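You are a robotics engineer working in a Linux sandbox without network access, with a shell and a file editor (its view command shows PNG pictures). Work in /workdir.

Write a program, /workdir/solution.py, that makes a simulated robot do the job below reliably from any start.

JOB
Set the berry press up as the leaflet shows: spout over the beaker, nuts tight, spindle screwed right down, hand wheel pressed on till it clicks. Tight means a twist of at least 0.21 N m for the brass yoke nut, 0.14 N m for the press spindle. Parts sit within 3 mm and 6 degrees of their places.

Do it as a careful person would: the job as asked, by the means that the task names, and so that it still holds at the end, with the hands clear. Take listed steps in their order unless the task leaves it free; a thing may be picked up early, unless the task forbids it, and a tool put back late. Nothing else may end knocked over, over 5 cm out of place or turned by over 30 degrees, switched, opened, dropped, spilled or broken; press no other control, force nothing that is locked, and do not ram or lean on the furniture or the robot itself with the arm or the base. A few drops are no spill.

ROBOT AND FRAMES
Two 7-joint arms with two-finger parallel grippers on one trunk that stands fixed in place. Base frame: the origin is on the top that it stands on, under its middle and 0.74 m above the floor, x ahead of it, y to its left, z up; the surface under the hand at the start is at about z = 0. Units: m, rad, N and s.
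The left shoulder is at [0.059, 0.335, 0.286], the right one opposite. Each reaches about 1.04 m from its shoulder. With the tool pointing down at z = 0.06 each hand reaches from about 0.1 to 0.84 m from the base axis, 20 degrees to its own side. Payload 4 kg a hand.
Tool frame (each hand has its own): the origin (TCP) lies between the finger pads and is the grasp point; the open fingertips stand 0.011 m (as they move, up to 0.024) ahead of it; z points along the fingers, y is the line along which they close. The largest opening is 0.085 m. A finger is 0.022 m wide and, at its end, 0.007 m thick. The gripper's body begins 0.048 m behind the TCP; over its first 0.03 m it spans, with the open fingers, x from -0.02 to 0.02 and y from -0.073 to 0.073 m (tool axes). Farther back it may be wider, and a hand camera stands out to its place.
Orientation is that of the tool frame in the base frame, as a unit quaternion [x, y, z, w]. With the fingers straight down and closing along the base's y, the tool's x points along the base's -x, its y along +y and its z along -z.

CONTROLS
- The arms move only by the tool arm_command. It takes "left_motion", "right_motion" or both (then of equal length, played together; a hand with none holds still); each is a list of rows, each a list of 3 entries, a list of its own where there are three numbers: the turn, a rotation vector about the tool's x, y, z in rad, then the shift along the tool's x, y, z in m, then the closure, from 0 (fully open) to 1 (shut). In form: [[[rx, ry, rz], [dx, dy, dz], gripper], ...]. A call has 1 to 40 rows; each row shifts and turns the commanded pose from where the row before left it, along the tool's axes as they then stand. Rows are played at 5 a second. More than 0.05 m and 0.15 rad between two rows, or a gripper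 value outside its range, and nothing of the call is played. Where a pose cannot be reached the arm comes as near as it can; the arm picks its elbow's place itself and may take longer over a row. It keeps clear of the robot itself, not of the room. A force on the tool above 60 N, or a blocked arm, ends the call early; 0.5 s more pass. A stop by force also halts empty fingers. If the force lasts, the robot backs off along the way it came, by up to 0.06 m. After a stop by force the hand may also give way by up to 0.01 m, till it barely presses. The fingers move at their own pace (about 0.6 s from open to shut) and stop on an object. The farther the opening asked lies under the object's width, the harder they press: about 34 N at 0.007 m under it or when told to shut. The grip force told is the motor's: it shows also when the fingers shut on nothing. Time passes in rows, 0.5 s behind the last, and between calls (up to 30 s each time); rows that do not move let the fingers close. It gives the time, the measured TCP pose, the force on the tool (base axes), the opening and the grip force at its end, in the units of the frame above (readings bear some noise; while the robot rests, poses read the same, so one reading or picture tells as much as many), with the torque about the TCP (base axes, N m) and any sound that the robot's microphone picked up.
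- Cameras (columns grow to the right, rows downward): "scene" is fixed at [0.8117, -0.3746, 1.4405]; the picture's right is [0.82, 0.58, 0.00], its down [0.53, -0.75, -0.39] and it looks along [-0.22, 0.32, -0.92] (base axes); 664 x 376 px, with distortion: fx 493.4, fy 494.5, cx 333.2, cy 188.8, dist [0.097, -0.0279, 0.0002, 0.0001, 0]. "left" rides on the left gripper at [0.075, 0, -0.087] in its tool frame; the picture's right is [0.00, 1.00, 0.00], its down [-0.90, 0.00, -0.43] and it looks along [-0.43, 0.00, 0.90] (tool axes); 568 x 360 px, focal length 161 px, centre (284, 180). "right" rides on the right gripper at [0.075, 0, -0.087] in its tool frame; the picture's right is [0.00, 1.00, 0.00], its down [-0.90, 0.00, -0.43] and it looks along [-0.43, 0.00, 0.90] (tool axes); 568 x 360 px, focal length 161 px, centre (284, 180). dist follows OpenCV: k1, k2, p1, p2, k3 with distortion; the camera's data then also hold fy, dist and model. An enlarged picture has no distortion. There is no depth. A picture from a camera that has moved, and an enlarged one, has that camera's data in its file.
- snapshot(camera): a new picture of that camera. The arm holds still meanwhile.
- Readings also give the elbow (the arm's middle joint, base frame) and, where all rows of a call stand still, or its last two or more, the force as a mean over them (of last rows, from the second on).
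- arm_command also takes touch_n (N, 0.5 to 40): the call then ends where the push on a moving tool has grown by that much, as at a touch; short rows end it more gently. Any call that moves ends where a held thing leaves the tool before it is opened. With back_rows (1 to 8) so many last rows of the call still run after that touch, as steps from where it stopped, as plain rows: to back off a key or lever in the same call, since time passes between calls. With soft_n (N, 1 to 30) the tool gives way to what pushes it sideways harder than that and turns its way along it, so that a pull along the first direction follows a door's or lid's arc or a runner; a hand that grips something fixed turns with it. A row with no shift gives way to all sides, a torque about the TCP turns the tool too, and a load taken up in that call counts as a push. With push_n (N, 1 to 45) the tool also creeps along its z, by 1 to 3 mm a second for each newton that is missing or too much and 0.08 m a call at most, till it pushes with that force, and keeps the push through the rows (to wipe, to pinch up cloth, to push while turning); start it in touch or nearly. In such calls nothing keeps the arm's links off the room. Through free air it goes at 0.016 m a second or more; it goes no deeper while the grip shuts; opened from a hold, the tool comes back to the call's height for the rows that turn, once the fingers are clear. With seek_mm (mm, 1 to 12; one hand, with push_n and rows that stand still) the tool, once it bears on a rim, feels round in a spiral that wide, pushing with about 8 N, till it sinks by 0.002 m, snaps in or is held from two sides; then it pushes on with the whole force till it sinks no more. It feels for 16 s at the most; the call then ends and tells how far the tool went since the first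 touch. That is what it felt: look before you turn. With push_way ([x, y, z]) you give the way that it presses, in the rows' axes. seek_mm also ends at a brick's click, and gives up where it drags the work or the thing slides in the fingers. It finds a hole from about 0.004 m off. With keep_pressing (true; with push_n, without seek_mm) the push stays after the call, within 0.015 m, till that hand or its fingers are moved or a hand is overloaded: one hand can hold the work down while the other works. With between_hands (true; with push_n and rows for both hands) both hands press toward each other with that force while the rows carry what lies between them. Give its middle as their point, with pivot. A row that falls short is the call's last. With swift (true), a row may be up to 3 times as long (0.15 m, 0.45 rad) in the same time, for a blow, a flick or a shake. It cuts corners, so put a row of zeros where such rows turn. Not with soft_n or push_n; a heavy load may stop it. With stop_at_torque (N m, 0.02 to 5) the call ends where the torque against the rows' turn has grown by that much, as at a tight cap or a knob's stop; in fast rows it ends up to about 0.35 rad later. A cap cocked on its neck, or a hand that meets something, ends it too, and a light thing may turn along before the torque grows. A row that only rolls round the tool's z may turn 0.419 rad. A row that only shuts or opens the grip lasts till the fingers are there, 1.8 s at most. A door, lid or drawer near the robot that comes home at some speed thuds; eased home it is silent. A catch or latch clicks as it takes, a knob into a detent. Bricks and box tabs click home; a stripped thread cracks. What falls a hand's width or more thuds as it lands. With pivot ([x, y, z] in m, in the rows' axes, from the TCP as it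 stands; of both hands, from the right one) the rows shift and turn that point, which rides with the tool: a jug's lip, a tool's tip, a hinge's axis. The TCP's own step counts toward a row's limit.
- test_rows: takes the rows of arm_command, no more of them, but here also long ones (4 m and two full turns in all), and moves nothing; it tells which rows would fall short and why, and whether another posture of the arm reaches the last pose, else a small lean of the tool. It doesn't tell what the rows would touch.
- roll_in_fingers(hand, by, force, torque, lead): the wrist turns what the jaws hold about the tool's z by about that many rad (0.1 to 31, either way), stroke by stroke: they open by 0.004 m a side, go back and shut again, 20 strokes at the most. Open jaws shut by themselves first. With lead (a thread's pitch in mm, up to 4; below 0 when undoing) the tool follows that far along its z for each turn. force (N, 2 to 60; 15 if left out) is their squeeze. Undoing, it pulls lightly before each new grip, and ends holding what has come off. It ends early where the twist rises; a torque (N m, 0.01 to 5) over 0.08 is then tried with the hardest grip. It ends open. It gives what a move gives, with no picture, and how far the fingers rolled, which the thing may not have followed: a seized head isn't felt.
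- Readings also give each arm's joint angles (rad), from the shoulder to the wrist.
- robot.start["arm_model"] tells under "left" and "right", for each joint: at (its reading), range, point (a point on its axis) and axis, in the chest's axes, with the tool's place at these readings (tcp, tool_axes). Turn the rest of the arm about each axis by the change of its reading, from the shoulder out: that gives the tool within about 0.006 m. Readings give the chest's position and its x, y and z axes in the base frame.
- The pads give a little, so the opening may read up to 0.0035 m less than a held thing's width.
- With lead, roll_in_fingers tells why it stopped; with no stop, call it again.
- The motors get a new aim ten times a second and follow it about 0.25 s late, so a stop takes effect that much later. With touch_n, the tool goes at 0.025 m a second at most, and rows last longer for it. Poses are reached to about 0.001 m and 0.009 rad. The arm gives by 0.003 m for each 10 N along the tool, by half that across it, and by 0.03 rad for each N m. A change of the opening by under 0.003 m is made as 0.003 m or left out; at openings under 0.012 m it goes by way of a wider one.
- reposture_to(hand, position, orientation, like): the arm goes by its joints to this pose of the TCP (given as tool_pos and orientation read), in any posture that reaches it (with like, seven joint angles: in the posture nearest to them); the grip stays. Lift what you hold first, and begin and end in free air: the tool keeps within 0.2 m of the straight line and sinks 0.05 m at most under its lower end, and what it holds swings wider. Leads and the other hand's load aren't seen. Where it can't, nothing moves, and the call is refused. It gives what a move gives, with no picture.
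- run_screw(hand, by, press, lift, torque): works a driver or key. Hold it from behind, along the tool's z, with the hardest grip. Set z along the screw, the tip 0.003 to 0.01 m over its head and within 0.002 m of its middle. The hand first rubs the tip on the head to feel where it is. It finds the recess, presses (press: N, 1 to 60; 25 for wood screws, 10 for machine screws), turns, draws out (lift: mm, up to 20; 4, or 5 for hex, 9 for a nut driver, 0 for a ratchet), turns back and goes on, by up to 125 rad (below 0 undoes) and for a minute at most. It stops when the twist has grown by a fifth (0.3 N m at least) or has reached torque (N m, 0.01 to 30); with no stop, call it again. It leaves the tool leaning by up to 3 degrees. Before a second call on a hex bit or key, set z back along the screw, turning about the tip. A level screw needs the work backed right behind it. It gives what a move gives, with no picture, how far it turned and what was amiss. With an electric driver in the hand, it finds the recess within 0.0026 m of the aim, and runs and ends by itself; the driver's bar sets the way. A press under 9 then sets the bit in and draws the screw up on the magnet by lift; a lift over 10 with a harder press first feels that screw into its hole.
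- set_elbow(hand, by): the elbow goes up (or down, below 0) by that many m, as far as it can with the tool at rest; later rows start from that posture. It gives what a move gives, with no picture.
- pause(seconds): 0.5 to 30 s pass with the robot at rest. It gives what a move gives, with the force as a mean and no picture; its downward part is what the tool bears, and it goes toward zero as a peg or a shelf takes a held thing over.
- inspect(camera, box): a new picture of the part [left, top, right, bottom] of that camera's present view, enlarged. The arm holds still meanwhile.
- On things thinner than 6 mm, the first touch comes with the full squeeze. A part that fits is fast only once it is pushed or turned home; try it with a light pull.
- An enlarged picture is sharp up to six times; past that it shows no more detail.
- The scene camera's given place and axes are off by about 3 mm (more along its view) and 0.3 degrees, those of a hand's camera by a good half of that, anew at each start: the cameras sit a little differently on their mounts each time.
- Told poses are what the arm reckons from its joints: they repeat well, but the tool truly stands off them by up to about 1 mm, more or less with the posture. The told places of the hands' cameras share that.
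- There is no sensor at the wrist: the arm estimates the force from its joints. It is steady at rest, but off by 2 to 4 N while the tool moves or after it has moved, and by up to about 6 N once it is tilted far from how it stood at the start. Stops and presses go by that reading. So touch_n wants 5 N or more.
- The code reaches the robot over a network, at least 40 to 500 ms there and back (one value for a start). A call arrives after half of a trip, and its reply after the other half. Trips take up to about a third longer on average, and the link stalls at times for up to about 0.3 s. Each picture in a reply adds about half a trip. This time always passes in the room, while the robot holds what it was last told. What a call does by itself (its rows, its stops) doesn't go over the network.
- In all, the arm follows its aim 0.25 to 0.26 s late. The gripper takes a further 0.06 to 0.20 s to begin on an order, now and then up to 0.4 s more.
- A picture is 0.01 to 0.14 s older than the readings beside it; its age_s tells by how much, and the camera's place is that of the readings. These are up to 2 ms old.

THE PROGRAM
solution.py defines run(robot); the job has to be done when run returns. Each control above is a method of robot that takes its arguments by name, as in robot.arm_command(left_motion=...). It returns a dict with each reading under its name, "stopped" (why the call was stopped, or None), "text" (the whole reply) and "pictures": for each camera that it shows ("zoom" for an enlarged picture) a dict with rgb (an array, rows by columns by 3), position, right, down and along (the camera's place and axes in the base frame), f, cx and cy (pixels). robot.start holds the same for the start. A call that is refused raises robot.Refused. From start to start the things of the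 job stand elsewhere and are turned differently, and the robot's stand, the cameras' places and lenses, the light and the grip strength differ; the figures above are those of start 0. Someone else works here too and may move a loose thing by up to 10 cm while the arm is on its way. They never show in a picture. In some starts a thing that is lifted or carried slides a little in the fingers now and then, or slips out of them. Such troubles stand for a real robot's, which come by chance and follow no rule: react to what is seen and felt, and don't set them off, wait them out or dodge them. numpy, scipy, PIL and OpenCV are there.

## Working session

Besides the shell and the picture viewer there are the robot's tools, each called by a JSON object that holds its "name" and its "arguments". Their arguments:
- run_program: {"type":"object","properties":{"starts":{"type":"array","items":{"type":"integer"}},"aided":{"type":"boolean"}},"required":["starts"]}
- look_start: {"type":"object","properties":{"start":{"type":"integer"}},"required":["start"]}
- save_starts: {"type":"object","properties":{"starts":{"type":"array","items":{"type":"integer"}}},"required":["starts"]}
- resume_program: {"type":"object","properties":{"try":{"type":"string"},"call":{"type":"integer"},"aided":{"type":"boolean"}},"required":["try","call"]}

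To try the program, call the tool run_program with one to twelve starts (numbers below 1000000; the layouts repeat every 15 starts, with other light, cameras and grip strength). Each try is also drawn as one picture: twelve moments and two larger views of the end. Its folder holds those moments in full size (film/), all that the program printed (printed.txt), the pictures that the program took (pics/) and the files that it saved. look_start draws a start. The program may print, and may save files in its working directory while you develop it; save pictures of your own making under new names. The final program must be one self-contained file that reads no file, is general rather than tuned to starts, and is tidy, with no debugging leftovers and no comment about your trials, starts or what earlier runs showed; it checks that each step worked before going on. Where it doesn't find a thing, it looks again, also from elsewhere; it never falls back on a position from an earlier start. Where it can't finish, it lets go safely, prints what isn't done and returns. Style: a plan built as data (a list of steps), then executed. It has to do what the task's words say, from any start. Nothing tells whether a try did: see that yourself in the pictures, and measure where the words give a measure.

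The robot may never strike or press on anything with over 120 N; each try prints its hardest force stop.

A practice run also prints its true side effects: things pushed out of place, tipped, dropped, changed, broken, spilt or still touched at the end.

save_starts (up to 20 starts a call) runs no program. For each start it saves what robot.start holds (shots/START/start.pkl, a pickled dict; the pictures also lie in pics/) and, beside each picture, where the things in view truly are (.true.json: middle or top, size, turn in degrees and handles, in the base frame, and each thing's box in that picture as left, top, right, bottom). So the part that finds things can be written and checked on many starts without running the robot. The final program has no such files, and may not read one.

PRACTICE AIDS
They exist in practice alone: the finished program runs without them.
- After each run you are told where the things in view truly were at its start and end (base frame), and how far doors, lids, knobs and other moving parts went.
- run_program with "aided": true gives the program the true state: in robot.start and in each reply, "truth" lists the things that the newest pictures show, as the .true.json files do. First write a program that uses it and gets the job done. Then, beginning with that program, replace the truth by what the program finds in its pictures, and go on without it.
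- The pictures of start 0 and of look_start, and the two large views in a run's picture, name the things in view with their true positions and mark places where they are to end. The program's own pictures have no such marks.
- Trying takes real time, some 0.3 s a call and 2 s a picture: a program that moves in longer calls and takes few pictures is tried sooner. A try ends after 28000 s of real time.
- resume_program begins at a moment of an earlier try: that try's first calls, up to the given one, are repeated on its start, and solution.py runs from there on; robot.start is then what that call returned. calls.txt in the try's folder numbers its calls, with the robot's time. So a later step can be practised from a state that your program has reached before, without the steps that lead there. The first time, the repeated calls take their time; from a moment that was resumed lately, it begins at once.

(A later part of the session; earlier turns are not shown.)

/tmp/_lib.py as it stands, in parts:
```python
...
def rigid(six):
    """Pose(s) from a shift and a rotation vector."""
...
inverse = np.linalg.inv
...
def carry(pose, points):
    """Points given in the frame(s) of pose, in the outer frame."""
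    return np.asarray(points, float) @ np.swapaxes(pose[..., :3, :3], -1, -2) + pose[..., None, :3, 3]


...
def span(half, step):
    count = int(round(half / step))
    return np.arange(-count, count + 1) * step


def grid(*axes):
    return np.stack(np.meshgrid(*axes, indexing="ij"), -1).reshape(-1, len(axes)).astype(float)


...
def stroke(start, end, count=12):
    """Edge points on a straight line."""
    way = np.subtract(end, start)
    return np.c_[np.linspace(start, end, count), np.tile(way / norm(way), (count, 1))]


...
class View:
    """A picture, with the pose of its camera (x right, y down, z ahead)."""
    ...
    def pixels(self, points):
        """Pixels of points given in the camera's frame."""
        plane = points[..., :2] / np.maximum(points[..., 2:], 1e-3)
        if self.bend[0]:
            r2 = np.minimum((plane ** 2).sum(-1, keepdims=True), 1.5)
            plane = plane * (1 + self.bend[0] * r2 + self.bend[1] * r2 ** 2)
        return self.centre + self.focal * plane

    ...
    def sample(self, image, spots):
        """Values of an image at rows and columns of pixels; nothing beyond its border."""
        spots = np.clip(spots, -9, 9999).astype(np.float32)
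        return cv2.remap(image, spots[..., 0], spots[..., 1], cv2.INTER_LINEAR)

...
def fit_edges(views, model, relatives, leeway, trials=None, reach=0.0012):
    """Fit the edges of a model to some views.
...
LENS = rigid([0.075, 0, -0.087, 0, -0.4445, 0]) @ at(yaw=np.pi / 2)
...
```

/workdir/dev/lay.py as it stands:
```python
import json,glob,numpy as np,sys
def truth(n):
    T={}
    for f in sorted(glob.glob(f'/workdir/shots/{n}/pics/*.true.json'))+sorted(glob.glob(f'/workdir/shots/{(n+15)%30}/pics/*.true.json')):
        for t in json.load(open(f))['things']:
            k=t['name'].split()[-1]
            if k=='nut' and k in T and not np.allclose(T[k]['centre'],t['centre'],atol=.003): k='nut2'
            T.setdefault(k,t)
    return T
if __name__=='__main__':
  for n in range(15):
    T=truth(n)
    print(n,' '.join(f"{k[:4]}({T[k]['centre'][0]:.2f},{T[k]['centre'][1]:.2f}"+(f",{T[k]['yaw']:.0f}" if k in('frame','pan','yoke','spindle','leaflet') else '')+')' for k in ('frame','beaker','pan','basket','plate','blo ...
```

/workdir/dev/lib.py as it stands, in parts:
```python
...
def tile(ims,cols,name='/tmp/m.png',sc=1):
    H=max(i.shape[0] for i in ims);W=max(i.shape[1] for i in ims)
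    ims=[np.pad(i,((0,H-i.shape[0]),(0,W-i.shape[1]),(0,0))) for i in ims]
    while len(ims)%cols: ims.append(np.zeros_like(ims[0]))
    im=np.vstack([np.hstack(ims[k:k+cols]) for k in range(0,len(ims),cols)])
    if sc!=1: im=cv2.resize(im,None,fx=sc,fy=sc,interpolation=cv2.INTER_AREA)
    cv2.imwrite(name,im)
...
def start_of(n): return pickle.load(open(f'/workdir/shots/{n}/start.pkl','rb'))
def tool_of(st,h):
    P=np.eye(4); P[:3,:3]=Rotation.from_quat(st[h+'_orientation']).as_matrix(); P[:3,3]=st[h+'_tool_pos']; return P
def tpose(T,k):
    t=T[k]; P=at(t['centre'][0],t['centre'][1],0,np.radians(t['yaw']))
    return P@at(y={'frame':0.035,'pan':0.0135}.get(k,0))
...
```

```bash
cd /workdir; python3 dev/lay.py; cat dev/x1.py dev/x2.py dev/x3.py dev/x6.py dev/x7.py dev/x8.py dev/x9.py dev/x10.py; ls shots/0 shots/0/pics; cat shots/0/pics/*scene.true.json | head -c 3000
```

```text
0 fram(0.52,-0.02,-1) beak(0.26,-0.11) pan(0.21,0.04,-167) bask(0.49,-0.20) plat(0.65,-0.18) bloc(0.54,0.13) yoke(0.20,0.25,5) nut(0.36,-0.00) nut2(0.44,0.12) spin(0.72,0.14,-117) whee(0.93,0.08) hold(0.74,0.04) leaf(0.55,0.32,0)
1 fram(0.49,0.03,-177) beak(0.57,-0.13) pan(0.18,-0.14,-36) bask(0.52,-0.23) plat(0.68,-0.27) bloc(0.74,-0.15) yoke(0.16,0.12,-8) nut(0.37,-0.12) nut2(0.33,0.04) spin(0.73,0.09,176) whee(0.92,0.10) hold(0.73,0.04) leaf(0.51,0.31,0)
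2 fram(0.46,0.05,-174) beak(0.71,0.08) pan(0.86,-0.07,-172) bask(0.38,0.22) plat(0.07,0.11) bloc(0.17,0.03) yoke(0.58,-0.12,2) nut(0.63,0.11) nut2(0.67,0.01) spin(0.26,-0.01,150) whee(0.16,-0.19) hold(0.32,-0.10) leaf(0.50,-0.30,-179)
3 fram(0.59,0.01,180) beak(0.82,0.04) pan(0.94,-0.01,-11) bask(0.37,0.06) plat(0.50,0.18) bloc(0.28,0.12) yoke(0.60,-0.16,-160) nut(0.72,0.09) nut2(0.76,-0.14) spin(0.39,-0.16,94) whee(0.27,-0.19) hold(0.42,-0.10) leaf(0.59,-0.32,179)
4 fram(0.43,-0.06,-101) beak(0.20,-0.00) pan(0.35,0.28,-102) bask(0.19,-0.20) plat(0.21,-0.35) bloc(0.39,-0.37) yoke(0.60,0.26,117) nut(0.29,0.04) nut2(0.44,0.12) spin(0.49,-0.26,-44) whee(0.53,-0.40) hold(0.45,-0.23) leaf(0.67,-0.09,-88)
5 fram(0.49,-0.04,-3) beak(0.39,-0.20) pan(0.22,0.04,175) bask(0.72,-0.10) plat(0.75,-0.22) bloc(0.56,0.12) yoke(0.28,0.15,-3) nut(0.34,0.00) nut2(0.41,0.12) spin(0.72,-0.01,-95) whee(0.80,0.12) hold(0.68,0.10) leaf(0.44,0.31,2)
6 fram(0.50,0.01,-171) beak(0.46,-0.22) pan(0.21,-0.12,-96) bask(0.72,-0.02) plat(0.61,-0.16) bloc(0.84,-0.11) yoke(0.23,0.20,-70) nut(0.34,0.02) nut2(0.34,-0.06) spin(0.74,0.17,-75) whee(0.88,0.07) hold(0.68,0.10) leaf(0.52,0.32,0)
7 fram(0.52,-0.11,95) beak(0.29,-0.11) pan(0.14,-0.04,166) bask(0.48,0.10) plat(0.75,-0.20) bloc(0.82,-0.10) yoke(0.31,0.15,0) nut(0.36,0.10) nut2(0.26,0.02) spin(0.72,0.06,169) whee(0.91,0.06) hold(0.71,0.03) leaf(0.54,0.30,3)
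8 fram(0.51,-0.05,-3) beak(0.67,0.17) pan(0.88,0.05,-10) bask(0.33,0.16) plat(0.31,0.03) bloc(0.15,-0.02) yoke(0.75,-0.13,180) nut(0.65,0.09) nut2(0.73,-0.07) spin(0.32,-0.04,-57) whee(0.17,-0.14) hold(0.32,-0.10) leaf(0.48,-0.30,174)
9 fram(0.34,-0.08,-92) beak(0.18,0.01) pan(0.27,0.28,-21) bask(0.15,-0.11) plat(0.32,-0.25) bloc(0.47,-0.34) yoke(0.46,0.26,-100) nut(0.32,0.14) nut2(0.38,0.10) spin(0.50,-0.18,75) whee(0.61,-0.37) hold(0.45,-0.23) leaf(0.66,-0.07,-89)
10 fram(0.51,-0.03,4) beak(0.35,-0.14) pan(0.22,-0.02,86) bask(0.62,-0.20) plat(0.77,-0.17) bloc(0.53,0.13) yoke(0.22,0.11,2) nut(0.48,-0.16) nut2(0.37,-0.06) spin(0.67,0.06,-47) whee(0.93,0.04) hold(0.71,0.11) leaf(0.46,0.30,1)
11 fram(0.59,0.12,-90) beak(0.78,0.21) pan(0.85,0.01,-73) bask(0.33,0.09) plat(0.16,0.17) bloc(0.15,-0.00) yoke(0.67,-0.13,-3) nut(0.73,0.09) nut2(0.65,-0.04) spin(0.46,0.01,-6) whee(0.19,-0.10) hold(0.37,-0.10) leaf(0.51,-0.32,180)
12 fram(0.35,-0.14,-39) beak(0.17,-0.27) pan(0.10,0.13,-50) bask(0.50,-0.32) plat(0.62,-0.48) bloc(0.35,-0.38) yoke(0.35,0.26,77) nut(0.18,-0.16) nut2(0.45,-0.02) spin(0.63,-0.18,169) whee(0.71,-0.35) hold(0.55,-0.20) leaf(0.61,0.04,-46)
13 fram(0.49,0.06,98) beak(0.43,-0.21) pan(0.18,-0.10,172) bask(0.71,0.00) plat(0.67,-0.21) bloc(0.84,0.13) yoke(0.18,0.24,-96) nut(0.35,-0.01) nut2(0.35,0.10) spin(0.73,0.10,-50) whee(0.85,-0.01) hold(0.68,0.10) leaf(0.49,0.32,0)
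14 fram(0.49,0.01,180) beak(0.63,0.08) pan(0.87,-0.01,-80) bask(0.30,0.10) plat(0.13,0.09) bloc(0.15,-0.01) yoke(0.64,-0.15,-8) nut(0.65,-0.06) nut2(0.44,-0.13) spin(0.29,-0.10,29) whee(0.18,-0.19) hold(0.32,-0.10) leaf(0.48,-0.31,177)
def run(robot):
    x=X(robot); L,R=x.L,x.R
    x.park(L); x.park(R); x.scene()
    F=tpose(x.T,'frame'); fy=yaw_of(F)
    print('BEAKER'); P=tpose(x.T,'beaker')
    G=at(*P[:3,3],0.6)@grip(0.030,0.05); x.pick(R,G,0.08,0.05)
    Q=F@at(0,-0.088,0.013); G=at(*Q[:3,3],fy-np.pi/2)@grip(0.030,0.05)
    x.over(R,raised(G,.1),twist=0); x.place(R,G,0.015,0.03,0.075,h=0.1); x.park(R); x.scene('beaker','frame')
    print('PAN'); P=tpose(x.T,'pan'); Q=F@at(z=0.085)
    g=[grip(0.013,0.003,0,0.0545,yaw) for yaw in (0,np.pi)]
    G,H=best(L,[(P@k,Q@k) for k in g]); x.pick(L,G,0.02,0.003); x.snap(L,'pan')
    x.place(L,H,0.015,0.035,0.015); x.park(L); x.scene('pan','frame','beaker')
def run(robot):
    x=X(robot); L,R=x.L,x.R
    x.scene(); x.over(R,tool_pose([0.35,-0.65,0.36,0,0,-0.5]),0.36)
    F=tpose(x.T,'frame'); fy=yaw_of(F); T0=dict(x.T)
    print('BASKET'); P=tpose(x.T,'basket'); Q=F@at(z=0.085)
    G=at(*P[:3,3],-0.5)@grip(0.055,0.004,0,-0.0392); H=Q@at(yaw=np.pi)@at(yaw=-0.45)@grip(0.055,0.004,0,-0.0392)
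    H=best(L,[(Q@at(yaw=a)@grip(0.055,0.004,0,-0.0392),) for a in (0.45,-0.45,np.pi+.45,np.pi-.45)])[0]
    x.pick(L,G,0.022,0.004); x.snap(L,'basket')
    x.place(L,H,0.03,0.04,0.016); x.park(L); x.scene('basket','pan')
    print('PLATE'); P=tpose(x.T,'plate'); Q=F@at(z=0.135)
    G=at(*P[:3,3],-0.5)@grip(0.014,0.022); H=best(L,[(Q@at(yaw=a+np.pi/4)@grip(0.014,0.022),) for a in np.arange(4)*np.pi/2])[0]
    x.pick(L,G,0.045,0.022); x.snap(L,'plate')
    x.place(L,H,0.03,0.04,0.032); x.park(L); x.scene('plate','basket')
    z=x.T['plate']['foot_top_z'][1]
    print('BLOCK'); P=tpose(x.T,'block'); Q=F@at(z=z)
    G=at(*P[:3,3],0.0)@grip(0.012,0.038); H=best(R,[(Q@at(yaw=a+np.pi/4)@grip(0.012,0.038),) for a in np.arange(4)*np.pi/2])[0]
    x.pick(R,G,0.065,0.038); x.snap(R,'block')
    x.place(R,H,0.012,0.03,0.05); x.park(R); x.scene('block','plate')
    print('YOKE'); P=tpose(x.T,'yoke'); Q=F@at(z=0.201)
    G,H=best(L,[(P@at(yaw=a)@grip(0.003,0.03),Q@at(yaw=b)@grip(0.003,0.03)) for a in (0,np.pi) for b in (0,np.pi)])
    x.pick(L,G,0.055,0.03); x.snap(L,'yoke')
    x.place(L,H,0.035,0.04,0.045); x.park(L); x.scene('yoke','frame','block')
def run(robot):
    x=X(robot); L,R=x.L,x.R
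    x.scene(); 
    F=tpose(x.T,'frame'); fy=yaw_of(F); T0=dict(x.T)
    print('PLATE'); P=tpose(x.T,'plate'); Q=F@at(z=0.135)
    G=at(*P[:3,3],-0.5)@grip(0.014,0.022); H=best(L,[(Q@at(yaw=a+np.pi/4)@grip(0.014,0.022),) for a in np.arange(4)*np.pi/2])[0]
    L.follow([np.array([.25,-.2,.33,0,0,-.5]),np.array([.22,-.32,.13,0,0,-.5])]); x.pick(L,G,0.045,0.022,h=0.1); x.snap(L,'plate'); L.follow([np.array([.22,-.32,.13,0,0,-.5]),np.array([.25,-.2,.3,0,0,-.5])])
    x.place(L,H,0.03,0.04,0.032); x.park(L); x.scene('plate','basket')
    z=x.T['plate']['foot_top_z'][1]
    print('BLOCK'); P=tpose(x.T,'block'); Q=F@at(z=z)
    G=at(*P[:3,3],0.0)@grip(0.012,0.038); H=best(R,[(Q@at(yaw=a+np.pi/4)@grip(0.012,0.038),) for a in np.arange(4)*np.pi/2])[0]
    x.pick(R,G,0.065,0.038); x.snap(R,'block')
    x.place(R,H,0.012,0.03,0.05); x.park(R); x.scene('block','plate')
    print('YOKE'); P=tpose(x.T,'yoke'); Q=F@at(z=0.201)
    G,H=best(L,[(P@at(yaw=a)@grip(0.003,0.03),Q@at(yaw=b)@grip(0.003,0.03)) for a in (0,np.pi) for b in (0,np.pi)])
    x.pick(L,G,0.055,0.03); x.snap(L,'yoke')
    x.place(L,H,0.035,0.04,0.045); x.park(L); x.scene('yoke','frame','block')
def run(robot):
    x=X(robot); L,R=x.L,x.R
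    L.closure=1-L.opening/FULL_OPENING
    print('torque check'); L.set_fingers(0.02); x.state(L,'grip')
    for i in range(7):
        L.play([[[0,0,0.003],[0,0,0],L.closure]]+L.still(2)); print(i,yaw_of(L.pose),L.reading('moment'),L.reading('joint angles')[6])
    L.set_fingers(0.045); x.state(L,'open'); x.snap(L,'nut')
    L.glide(raised(L.pose,0.06)); x.park(L); x.scene()
    F=tpose(x.T,'frame')
    c=np.array(x.T['spindle']['centre']); print(x.T['spindle'])
    for head,d in ((-0.6,0.03),(0.9,0.0),(-2.0,0.09),(0,-0.06)):
        P=tool_pose([c[0]-d*np.cos(head)-0.05*np.cos(head),c[1]-0.03-(d+.05)*np.sin(head),0.17 if head!=0.9 else .25,0,0,head])
        x.over(R,P,0.3 if head==-0.6 else 0.25); shot(R,'spindle',c,0.06)
    c=np.array(x.T['wheel']['centre'])
    for head,d in ((-0.6,0.075),(-1.6,0.0)):
        P=tool_pose([c[0]-d*np.cos(head),c[1]-d*np.sin(head),0.1,0,0,head]); x.over(R,P,0.15); shot(R,'wheel',c,0.055)
    x.park(R)
    print('NUT2'); P=tpose(x.T,'nut2'); Q=F@at(x=0.078,z=0.231)
    G=at(*P[:3,3],-0.5)@grip(0.004,0.029); H=at(*Q[:3,3],-0.7)@grip(0.004,0.029)
    x.pick(L,G,0.05,0.029); shot(L,'nut held',carry(L.pose,[[0,0,.012]])[0],0.025)
    x.over(L,raised(H,.03)); L.settle(raised(H,0.006)); x.state(L,'above'); shot(L,'nut held',carry(L.pose,[[0,0,.025]])[0],0.025)
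    r=L.play(L.still(10),push_n=8,seek_mm=4); said(r); x.state(L,'seek'); print(L.pose[2,3]-H[2,3]); x.snap(L,'nut2')
    for by in range(5):
        r=L.call('roll_in_fingers',hand='left',by=31,force=15,lead=1.25,torque=0.3); said(r); x.state(L,'rolled'); x.snap(L,'nut2'); print(L.reading('joint angles'),L.reading('elbow'))
        if r['stopped']: break
    L.closure=1-L.opening/FULL_OPENING
    L.glide(raised(L.pose,0.06)); x.park(L); x.scene()
def run(robot):
    x=X(robot); L,R=x.L,x.R
    x.scene(); F=tpose(x.T,'frame')
    print('swivel',swivel(L),swivel(R)); r=R.call('set_elbow',hand='right',by=0.3); said(r); print(swivel(R),r['t'],R.pose[:3,3])
    S=at(.4547,-.2974,.0155,np.radians(43.6))@pitched(np.pi/2)
    c=carry(S,[[0,0,.058]])[0]
    G=at(c[0],c[1],0,np.radians(43.6))@grip(.0110,.014)
    x.pick(R,G,0.028,0.014); print(swivel(R)); x.snap(R,'spindle'); shot(R,'spindle held',carry(R.pose,[[0,0,.02]])[0],0.06)
    H=at(.44,-.50,0,np.radians(-30+180+50-180-180))@grip(.008,.014)
    H=at(.44,-.48,0,np.radians(150))@grip(.008,.014)
    x.over(R,raised(H,.08),.12,twist=2.0); x.place(R,H,0.008,0.02,0.03,h=.05); print(swivel(R)); x.snap(R,'spindle'); R.call('pause',seconds=2); x.snap(R,'spindle')
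    x.over(R,tool_pose([.40,-.48,.15,0,0,0]),.15); shot(R,'spindle',[.44,-.48,.01],.07);print(swivel(R))
def run(robot):
    x=X(robot); L,R=x.L,x.R
    D=[]
    def rec(a,tag): D.append((tag,a.name,a.pose,a.reading('joint angles'),a.reading('elbow'),x.rd['t'])); print(tag,swivel(a),a.reading('joint angles'),x.rd['t'],end=' | ' if len(D)%2 else '\n')
    a=R; rec(a,'start')
    def go(st,tag): a.follow([np.array(st,float)]); rec(a,tag)
    s=a.present(); print(s)
    s[2]=.38; go(s,'up')
    a.play(a.still(10)); rec(a,'still')
    for h in np.linspace(s[5],0,4)[1:]: s[5]=h; go(s,'yaw')
    a.play(a.still(10)); rec(a,'still')
    for p in ([.55,-.33],[.35,-.45],[.35,-.1],[.45,-.2]): s[:2]=p; go(s,'move')
    for h in (1.2,2.4,1.2,0,-1.2,0): s[5]=h; go(s,'yaw')
    for l in ([.6,0],[0,0],[0,-.6],[0,0]): s[3:5]=l; go(s,'lean')
    r=a.call('set_elbow',hand=a.name,by=0.1); rec(a,'elbow'); said(r)
    r=a.call('set_elbow',hand=a.name,by=0.1); rec(a,'elbow'); said(r)
    pickle.dump((D,robot.start['arm_model'],robot.start['chest position'],robot.start['chest axes']),open('log.pkl','wb'))
def facing(eye,radius,z,half=70,count=7):
    mid=np.degrees(np.arctan2(eye[1],eye[0])); return ring(radius,z,count=count,arc=(mid-half,mid+half))
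def run(robot):
    x=X(robot); L,R=x.L,x.R
    x.scene(); F=tpose(x.T,'frame')
    S=at(.4547,-.2974,.0155,np.radians(43.6))@pitched(np.pi/2)
    c=carry(S,[[0,0,.058]])[0]
    G=at(c[0],c[1],0,np.radians(43.6))@grip(.0110,.014)
    x.pick(R,G,0.028,0.0); shot(R,'spindle held',carry(R.pose,[[0,0,.02]])[0],0.06)
    H=at(.44,-.48,0,np.radians(-141))@grip(.008,.014)
    x.over(R,raised(H,.08),.12,twist=-2.0); x.place(R,H,0.008,0.02,0.03,h=.05); x.snap(R,'spindle'); R.call('pause',seconds=2); x.snap(R,'spindle')
    x.over(R,tool_pose([.38,-.48,.15,0,0,0]),.15); shot(R,'spindle',[.44,-.48,.01],.07)
    t=x.T['spindle']; h=np.radians(-141)
    cands=[np.radians(t['yaw']+k*90) for k in range(4)]; h=min(cands,key=lambda a:abs(wrap(a-h))); print('head dir',np.degrees(h))
    S=at(*t['centre'],h)@pitched(np.radians(t['tilt']))@at(z=-.048)@at(yaw=np.pi)
    rel=at(z=.086)@pitched(np.pi/4)@DOWN@at(x=.004,z=-(fingertip(.028)-.007))
    G=S@rel; print(G)
    x.pick(R,G,0.045,0.0,h=.15); x.snap(R,'spindle'); shot(R,'spindle held',carry(R.pose@inverse(rel),[[0,0,.048]])[0],0.07)
    H=at(*F[:2,3],.222,np.radians(154))@rel
    x.over(R,raised(H,.04),.37,twist=1.6); x.snap(R,'spindle'); shot(R,'spindle held',carry(R.pose@inverse(rel),[[0,0,.03]])[0],0.07)
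    R.settle(raised(H,.008)); x.snap(R,'spindle'); shot(R,'spindle held',carry(R.pose@inverse(rel),[[0,0,.03]])[0],0.07); print(R.reading('joint angles'),swivel(R))
def run(robot):
    x=X(robot); L,R=x.L,x.R
    F=at(.461,-.065,0,np.radians(-101))
    hit=R.sink(0.05,step=0.002); x.state(R,'sunk %s'%hit); x.snap(R,'spindle'); shot(R,'spindle in',[*F[:2,3],.25],.06)
    R.set_fingers(0.045); x.snap(R,'spindle'); 
    R.glide(R.pose@at(z=-.05)); x.snap(R,'spindle'); top=x.T['spindle']['foot_top_z'][1]
    R.follow([np.array([.44,-.07,.36,0,0,1.5])]); R.follow([np.array([.461-.07,-.065,.33,0,0,0.0])]); shot(R,'spindle in',[*F[:2,3],.27],.05)
    G=at(*F[:2,3],0,0)@grip(top-.020,.028)
    R.settle(raised(G,.035)); R.settle(G); x.state(R,'at head')
    for by in range(4):
        r=R.call('roll_in_fingers',hand='right',by=31,force=15,lead=3,torque=0.22); said(r); x.state(R,'rolled'); x.snap(R,'spindle','block','plate'); print(R.reading('joint angles'),R.reading('elbow'))
        if r['stopped']: break
    R.closure=1-R.opening/FULL_OPENING
    R.glide(raised(R.pose,0.04));  shot(R,'spindle down',[*F[:2,3],.27],.05)
    print('WHEEL'); P=tpose(x.T,'wheel') if 'wheel' in x.T else at(.534,-.4)
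    G=at(*P[:3,3],0)@grip(0.012,0.042)
    x.pick(R,G,0.06,0.0); shot(R,'wheel held',carry(R.pose,[[0,0,.025]])[0],0.06)
    top=x.T['spindle']['foot_top_z'][1]
    H=at(*F[:2,3],top,0)@grip(0.012,0.042)
    x.over(R,raised(H,.03),.36); shot(R,'wheel held',carry(R.pose,[[0,0,.035]])[0],0.06); R.settle(raised(H,.005))
    hit=R.sink(0.035); x.state(R,'sunk %s'%hit); print(R.pose[2,3]-H[2,3]); x.snap(R,'wheel')
    for f in (10,15,20,25,30,35):
        r=R.play(R.still(8),push_n=f); said(r); x.state(R,'push %d'%f); x.snap(R,'wheel')
        if 'click' in r['text']: break
    R.set_fingers(0.06); R.glide(raised(R.pose,0.04)); shot(R,'wheel on',[*F[:2,3],.27],.06); x.park(R); x.scene('wheel','spindle')
shots/0:
pics
start.pkl

shots/0/pics:
000_left.json
000_left.png
000_left.true.json
000_right.json
000_right.png
000_right.true.json
000_scene.json
000_scene.png
000_scene.true.json
{"time_s": 0.0, "things": [{"name": "berry press frame", "centre": [0.516, -0.018, 0.116], "size": [0.19, 0.18, 0.231], "yaw": -1.0, "tilt": 0, "foot_top_z": [0.0, 0.231], "box": [292, 179, 362, 263]}, {"name": "juice beaker", "centre": [0.255, -0.109, 0.028], "size": [0.05, 0.05, 0.055], "yaw": -170.0, "tilt": 0, "foot_top_z": [0.0, 0.055], "box": [222, 202, 231, 218]}, {"name": "juice pan", "centre": [0.214, 0.044, 0.016], "size": [0.112, 0.139, 0.031], "yaw": -167.0, "tilt": 0, "foot_top_z": [0.0, 0.031], "box": [247, 145, 270, 185]}, {"name": "currant basket", "centre": [0.486, -0.195, 0.038], "size": [0.083, 0.083, 0.075], "yaw": 44.0, "tilt": 0, "foot_top_z": [0.0, 0.075], "box": [258, 255, 290, 289]}, {"name": "press plate", "centre": [0.645, -0.179, 0.014], "size": [0.072, 0.072, 0.028], "yaw": -62.0, "tilt": 0, "foot_top_z": [0.0, 0.028], "box": [311, 289, 336, 315]}, {"name": "pressure block",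 "centre": [0.535, 0.131, 0.015], "size": [0.038, 0.038, 0.03], "yaw": -34.0, "tilt": 0, "foot_top_z": [0.0, 0.03], "box": [346, 190, 359, 205]}, {"name": "press yoke", "centre": [0.2, 0.251, 0.011], "size": [0.192, 0.03, 0.022], "yaw": 5.0, "tilt": 0, "foot_top_z": [0.0, 0.022], "box": [262, 101, 313, 136]}, {"name": "brass yoke nut", "centre": [0.361, -0.004, 0.009], "size": [0.029, 0.029, 0.017], "yaw": -129.0, "tilt": 0, "foot_top_z": [0.0, 0.017], "box": [277, 197, 286, 206]}, {"name": "brass yoke nut", "centre": [0.437, 0.119, 0.009], "size": [0.029, 0.029, 0.017], "yaw": -179.0, "tilt": 0, "foot_top_z": [0.0, 0.017], "box": [320, 180, 329, 190]}, {"name": "press spindle", "centre": [0.72, 0.145, 0.011], "size": [0.028, 0.028, 0.096], "yaw": -117.0, "tilt": 84, "foot_top_z": [-0.012, 0.033], "box": [396, 214, 417, 243]}, {"name": "black hand wheel", "centre": [0.929, 0.08, 0.014], "size": [0.092, 0.092, 0.027], "yaw": -128.0, "tilt": 0, "foot_top_z": [0.0, 0.027], "box": [438, 269, 472, 303]}, {"name": "press leaflet", "centre": [0.548, 0.319, 0.133], "size": [0.42, 0.193, 0.265], "yaw": 0.0, "tilt": 0, "foot_top_z": [0.0, 0.265], "box": [318, 66, 476, 215]}, {"name": "spindle holder", "centre": [0.744, 0.039, 0.02], "size": [0.08, 0.08, 0.04], "yaw": 1.0, "tilt": 0, "foot_top_z": [0.0, 0.04], "box": [374, 242, 411, 280]}]}
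```

View /workdir/start0/pics/000_scene.png

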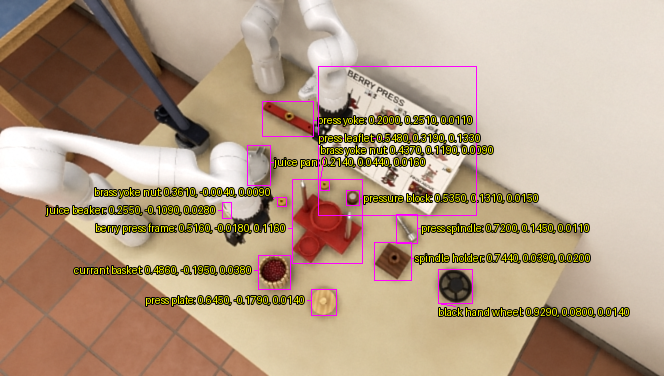

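```bash
cd /workdir; cat dev/mont.py; python3 dev/mont.py /tmp/m.png 3 1 $(for n in 1 2 3 4 5 8 9 11 12; do echo shots/$n/pics/000_scene.png; done)
```

```text
import cv2,numpy as np,glob,sys
# usage: mont.py out cols scale files...
out,cols,sc=sys.argv[1],int(sys.argv[2]),float(sys.argv[3])
fs=sys.argv[4:]
ims=[cv2.imread(f) for f in fs]
H=max(i.shape[0] for i in ims);W=max(i.shape[1] for i in ims)
L=[]
for f,i in zip(fs,ims):
    c=np.zeros((H,W,3),np.uint8);c[:i.shape[0],:i.shape[1]]=i
    c=cv2.resize(c,None,fx=sc,fy=sc,interpolation=cv2.INTER_CUBIC if sc>1 else cv2.INTER_AREA)
    cv2.putText(c,f.split('/')[-1][:-4],(3,14),0,0.45,(255,0,255),1)
    L.append(c)
while len(L)%cols: L.append(np.zeros_like(L[0]))
cv2.imwrite(out,np.vstack([np.hstack(L[k:k+cols]) for k in range(0,len(L),cols)]))
```

View /tmp/m.png

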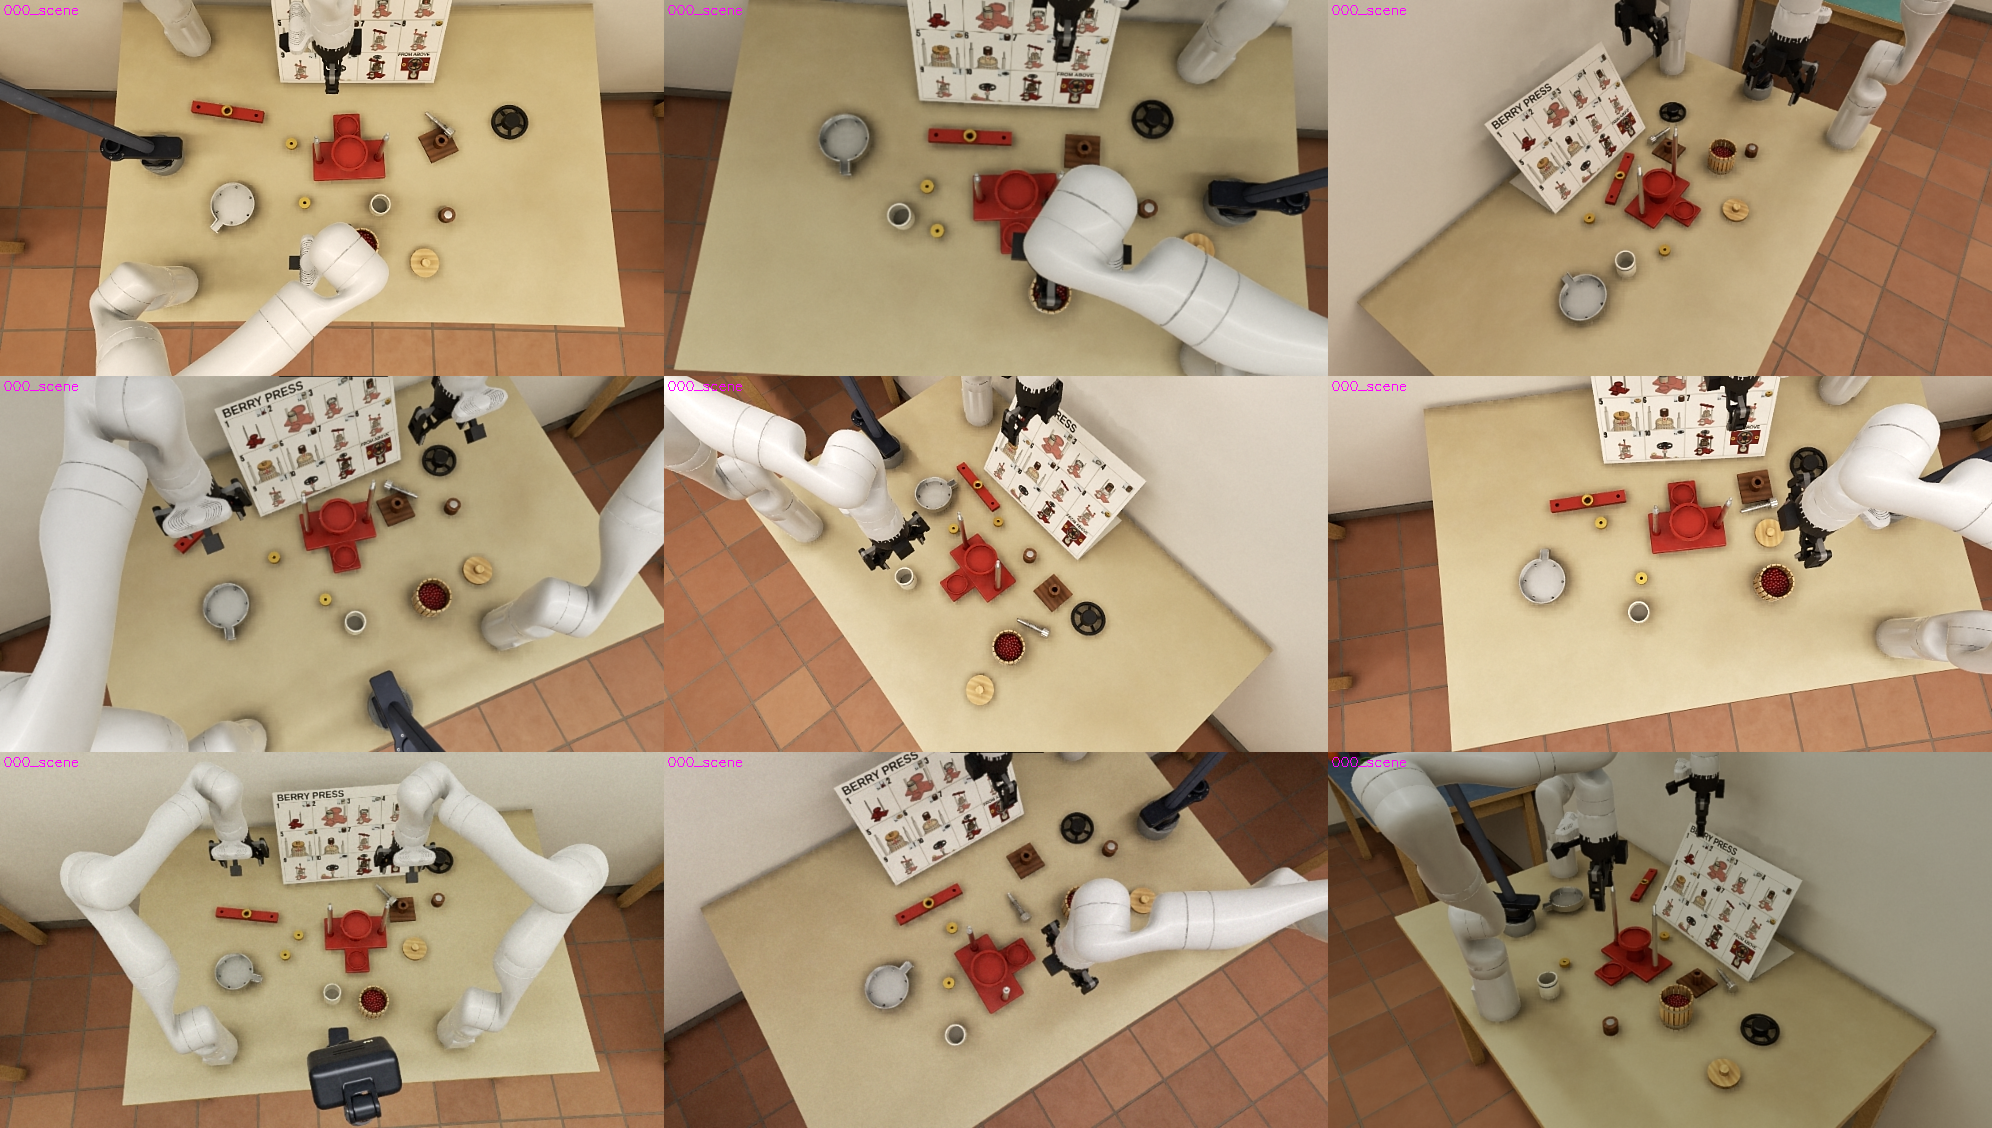

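```bash
cd /workdir; python3 dev/mont.py /tmp/m.png 3 1 $(for n in 1 3 4 9 12 20; do echo shots/$n/pics/000_left.png; done; for n in 1 3 4 9 12 20; do echo shots/$n/pics/000_right.png; done); python3 - <<'E'
exec(open('/workdir/dev/lib.py').read())
for n in range(0,30):
    s=start_of(n); print(n,s['left_tool_pos'],s['right_tool_pos'],np.round(s['pictures']['scene']['position'],2),round(s['pictures']['left']['f'],1),round(s['pictures']['right']['f'],1),round(s['pictures']['scene']['f'],1), s['pictures']['left']['cx'],s['pictures']['left']['cy'])
print(s.keys()); print(s['pictures']['left'].keys()); print(s['arm_model']['left']); print(s['text'][:1500])
E
```

```text
0 [0.4245, 0.1769, 0.2706] [0.4294, -0.1657, 0.2906] [ 0.81 -0.37  1.44] 161.1 161.1 493.4 284.0 180.0
1 [0.4432, 0.1202, 0.3011] [0.4673, -0.2781, 0.2755] [ 0.45 -0.29  1.17] 161.1 161.1 442.8 284.0 180.0
2 [0.4249, 0.1767, 0.3714] [0.4169, -0.1937, 0.3578] [0.49 0.24 1.1 ] 161.1 161.1 493.4 284.0 180.0
3 [0.4271, 0.1692, 0.3724] [0.4192, -0.1889, 0.3414] [1.11 0.35 0.92] 161.1 161.1 378.7 284.0 180.0
4 [0.4193, 0.1911, 0.3665] [0.462, -0.2866, 0.3059] [0.08 0.11 1.06] 161.1 161.1 420.2 284.0 180.0
5 [0.4074, 0.213, 0.3478] [0.4277, -0.1681, 0.2691] [ 0.78 -0.2   1.03] 161.1 161.1 367.2 284.0 180.0
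6 [0.4191, 0.1896, 0.3432] [0.4302, -0.1612, 0.2858] [ 1.13 -0.57  0.66] 161.1 161.1 444.3 284.0 180.0
7 [0.4294, 0.1642, 0.3179] [0.4139, -0.2013, 0.3709] [ 1.35 -0.54  1.09] 161.1 161.1 493.4 284.0 180.0
8 [0.3628, 0.0981, 0.3689] [0.4258, -0.174, 0.3179] [0.63 0.24 1.13] 161.1 161.1 451.5 284.0 180.0
9 [0.4952, 0.2237, 0.2717] [0.4218, -0.1842, 0.3243] [-0.18  0.03  1.43] 161.1 161.1 493.4 284.0 180.0
10 [0.4143, 0.1996, 0.3383] [0.4927, -0.2287, 0.3166] [ 0.83 -0.26  1.07] 161.1 161.1 394.4 284.0 180.0
11 [0.4986, 0.2156, 0.2794] [0.4247, -0.1768, 0.3022] [0.68 0.27 1.1 ] 161.1 161.1 416.2 284.0 180.0
12 [0.5379, 0.0787, 0.3281] [0.343, -0.3049, 0.3529] [ 0.54 -1.16  0.95] 161.1 161.1 493.4 284.0 180.0
13 [0.416, 0.1957, 0.2771] [0.4329, -0.1555, 0.2802] [ 0.68 -0.31  1.08] 161.1 161.1 368.4 284.0 180.0
14 [0.3615, 0.1042, 0.3666] [0.3821, -0.2561, 0.3183] [0.64 0.24 1.1 ] 161.1 161.1 424.9 284.0 180.0
15 [0.4013, 0.2246, 0.3161] [0.4236, -0.1794, 0.3117] [ 0.43 -0.24  1.13] 161.1 161.1 493.4 284.0 180.0
16 [0.4181, 0.192, 0.3014] [0.4851, -0.2454, 0.3264] [ 0.81 -0.29  1.13] 161.1 161.1 402.5 284.0 180.0
17 [0.4255, 0.1741, 0.2997] [0.4035, -0.22, 0.3269] [1.09 0.42 0.77] 161.1 161.1 423.4 284.0 180.0
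18 [0.4405, 0.1312, 0.2885] [0.4275, -0.1691, 0.3692] [0.68 0.29 1.09] 161.1 161.1 493.4 284.0 180.0
19 [0.3641, 0.0935, 0.3416] [0.4202, -0.1867, 0.3718] [ 0.12 -0.71  0.8 ] 161.1 161.1 406.7 284.0 180.0
20 [0.4122, 0.2033, 0.2803] [0.4204, -0.1849, 0.3669] [ 0.55 -0.2   1.07] 161.1 161.1 422.2 284.0 180.0
21 [0.4196, 0.1883, 0.2949] [0.4253, -0.1755, 0.2879] [ 0.58 -0.21  1.1 ] 161.1 161.1 409.1 284.0 180.0
22 [0.4454, 0.1134, 0.2686] [0.5006, -0.212, 0.2893] [ 0.39 -0.31  1.12] 161.1 161.1 458.4 284.0 180.0
23 [0.4263, 0.1714, 0.314] [0.4113, -0.2048, 0.3648] [0.77 0.31 1.09] 161.1 161.1 334.7 284.0 180.0
24 [0.4161, 0.1949, 0.3256] [0.4273, -0.1701, 0.3051] [-0.03 -0.03  1.11] 161.1 161.1 493.4 284.0 180.0
25 [0.4184, 0.1909, 0.3161] [0.4269, -0.1723, 0.3492] [ 0.71 -0.24  1.1 ] 161.1 161.1 402.4 284.0 180.0
26 [0.4325, 0.1577, 0.3665] [0.361, -0.1059, 0.3697] [0.81 0.25 1.07] 161.1 161.1 361.6 284.0 180.0
27 [0.3637, 0.094, 0.3579] [0.3788, -0.2606, 0.3477] [ 0.58 -1.17  0.92] 161.1 161.1 493.4 284.0 180.0
28 [0.4236, 0.1789, 0.3543] [0.4354, -0.1492, 0.3308] [-0.13 -0.34  0.81] 161.1 161.1 403.3 284.0 180.0
29 [0.4337, 0.1525, 0.336] [0.405, -0.2177, 0.3085] [0.71 0.36 1.43] 161.1 161.1 493.4 284.0 180.0
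dict_keys(['stopped', 'text', 't', 'left_tool_pos', 'left_orientation', 'left_wrist_force', 'left_moment', 'left_opening', 'left_grasp_force', 'left_joint angles', 'left_elbow', 'right_tool_pos', 'right_orientation', 'right_wrist_force', 'right_moment', 'right_opening', 'right_grasp_force', 'right_joint angles', 'right_elbow', 'chest position', 'chest axes', 'pictures', 'arm_model'])
dict_keys(['position', 'right', 'down', 'along', 'f', 'cx', 'cy', 'age_s', 'rgb'])
{'at': [-0.04695, 0.3166, -0.67928, 1.45997, 0.19809, 1.43449, 2.50734], 'range': [[-3.05433, 3.05433], [-2.19911, 2.19911], [-3.05433, 3.05433], [0.03491, 2.53073], [-3.05433, 3.05433], [-2.04204, 2.04204], [-3.05433, 3.05433]], 'point': [[0.06, 0.33, -0.1283], [0.0597, 0.3354, 0.0], [0.1249, 0.3448, 0.2], [0.1867, 0.3428, 0.4011], [0.3494, 0.2152, 0.3741], [0.4338, 0.1528, 0.3597], [0.4337, 0.1525, 0.1923]], 'axis': [[0.0, 0.0, -1.0], [-0.047, 0.9989, 0.0], [0.3109, 0.0146, 0.9503], [0.5598, 0.8052, -0.1956], [0.7977, -0.5875, -0.1357], [0.593, 0.8052, -0.0006], [-0.0001, -0.0007, -1.0]], 'slides': [False, False, False, False, False, False, False], 'tcp': [0.4337, 0.1524, 0.0502], 'tool_axes': [[-1.0, 0.0005, 0.0001], [0.0005, 1.0, -0.0007], [-0.0001, -0.0007, -1.0]]}
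t: 0.0
left_tool_pos: [0.4337, 0.1525, 0.336]
left_orientation: [0.0, 1.0, 0.0, 0.0]
left_wrist_force: [0.0, 0.0, 0.0]
left_moment: [0.0, 0.0, 0.0]
left_opening: 0.0852
left_grasp_force: 0.1
left_joint angles: [-0.047, 0.316, -0.679, 1.461, 0.199, 1.435, 2.508]
left_elbow: [0.1869, 0.3429, 0.6869]
right_tool_pos: [0.405, -0.2177, 0.3085]
right_orientation: [0.0, 1.0, 0.0, 0.0]
right_wrist_force: [0.0, 0.0, 0.0]
right_moment: [0.0, 0.0, 0.0]
right_opening: 0.0852
right_grasp_force: 0.1
right_joint angles: [-0.347, 0.22, -0.808, 1.679, 0.164, 1.312, 2.651]
right_elbow: [0.14, -0.3669, 0.6971]
chest position: [-0.0001, 0.0001, 0.2857]
chest axes: [[1.0, 0.0, 0.0], [0.0, 1.0, 0.0], [0.0, 0.0, 1.0]]
```

View /tmp/m.png

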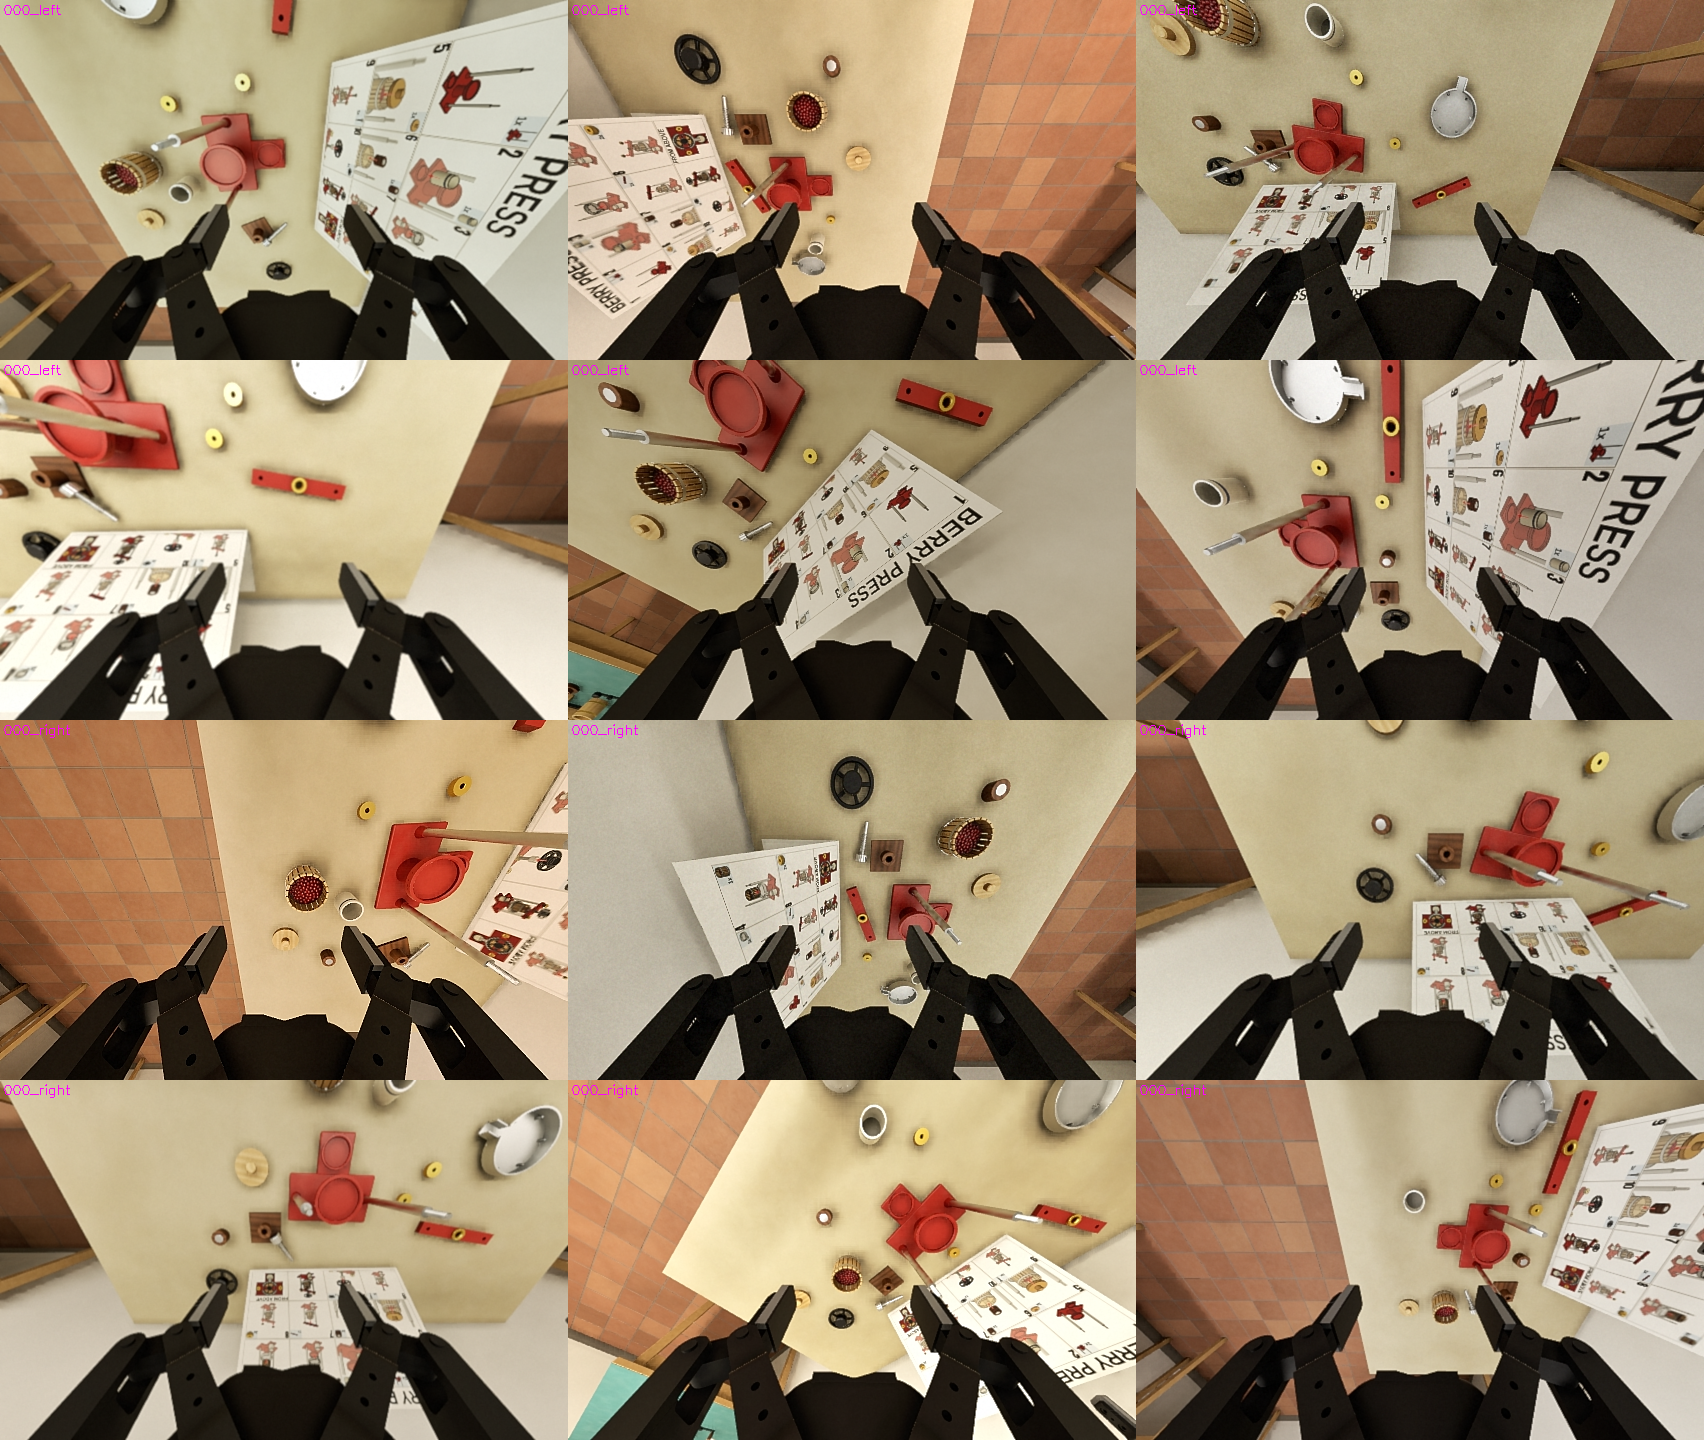

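```bash
cd /workdir; cat > dev/cal.py <<'E'
# start views with calibrated lenses (cached)
def finger_edges(eye):
    out=[]
    for s in (1,-1):
        c=[[.0119,s*.0435,.006],[.0119,s*.0489,.006],[.0119,s*.0489,-.0273],[.0119,s*.0435,-.0273]]
        out+=[stroke(a,b,n) for a,b,n in zip(c,c[1:]+c[:1],(5,12,5,12))]
        out.append(stroke([-.0101,s*.0426,.006],[-.0101,s*.0426,-.0273],12))
    return np.vstack(out)
def calib(pic):
    v=View(pic,np.eye(4)); tr=np.c_[grid(*[span(.006,.001)]*3),np.zeros((13**3,3))]
    x,s=fit_edges([v],finger_edges,lambda x:[inverse(LENS@rigid(x))],[.003]*3+[0]*3,tr,.001)
    return LENS@rigid(x),s
def start_views(n):
    st=start_of(n); f=f'/tmp/lens{n}.pkl'
    if not os.path.exists(f): pickle.dump({h:calib(st['pictures'][h]) for h in('left','right')},open(f,'wb'))
    L=pickle.load(open(f,'rb'))
    return [View(st['pictures'][h],tool_of(st,h)@L[h][0],tool_of(st,h),.085) for h in('left','right')]+[View(st['pictures']['scene'])]
E
python3 - <<'E'
exec(open('/workdir/dev/lib.py').read()); exec(open('/workdir/dev/cal.py').read())
ims=[]
for n in range(30):
    start_views(n)
print(np.round([[pickle.load(open(f'/tmp/lens{n}.pkl','rb'))[h][1] for n in range(30)] for h in('left','right')],2))
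for n,k in ((0,2),(3,2),(4,2),(12,2),(12,0),(3,1)):
    v=start_views(n)[k]; P=tpose(truth_of(n),'leaflet')
    S,X=np.meshgrid(np.arange(1.1,-.1,-.003),np.arange(-.26,.26,.001),indexing='ij')
    pts=np.stack([X,-.0965+.193*S,.265*S],-1)
    im=v.sample(v.rgb,v.pixels(carry(inverse(v.camera)@P,pts.reshape(-1,3)).reshape(pts.shape)))[...,::-1].copy()
    cv2.rectangle(im,(50,33),(470,367),(0,255,0),1); ims.append(im)
tile(ims,3)
E
```

```text
[[0.93 0.97 0.92 0.99 0.97 0.95 0.99 1.   1.   0.98 0.91 1.   0.97 0.99 0.97 0.97 0.96 0.98 0.96 0.91 0.98 0.87 0.89 0.96 0.95 0.88 1.   0.97 0.99 0.99]
 [1.   1.   1.   0.98 1.   0.91 0.98 0.98 0.96 0.95 1.   0.97 0.97 0.91 0.88 0.89 1.   0.9  0.98 0.98 0.99 0.89 0.96 0.88 0.97 0.97 0.95 0.92 0.98 0.98]]
```

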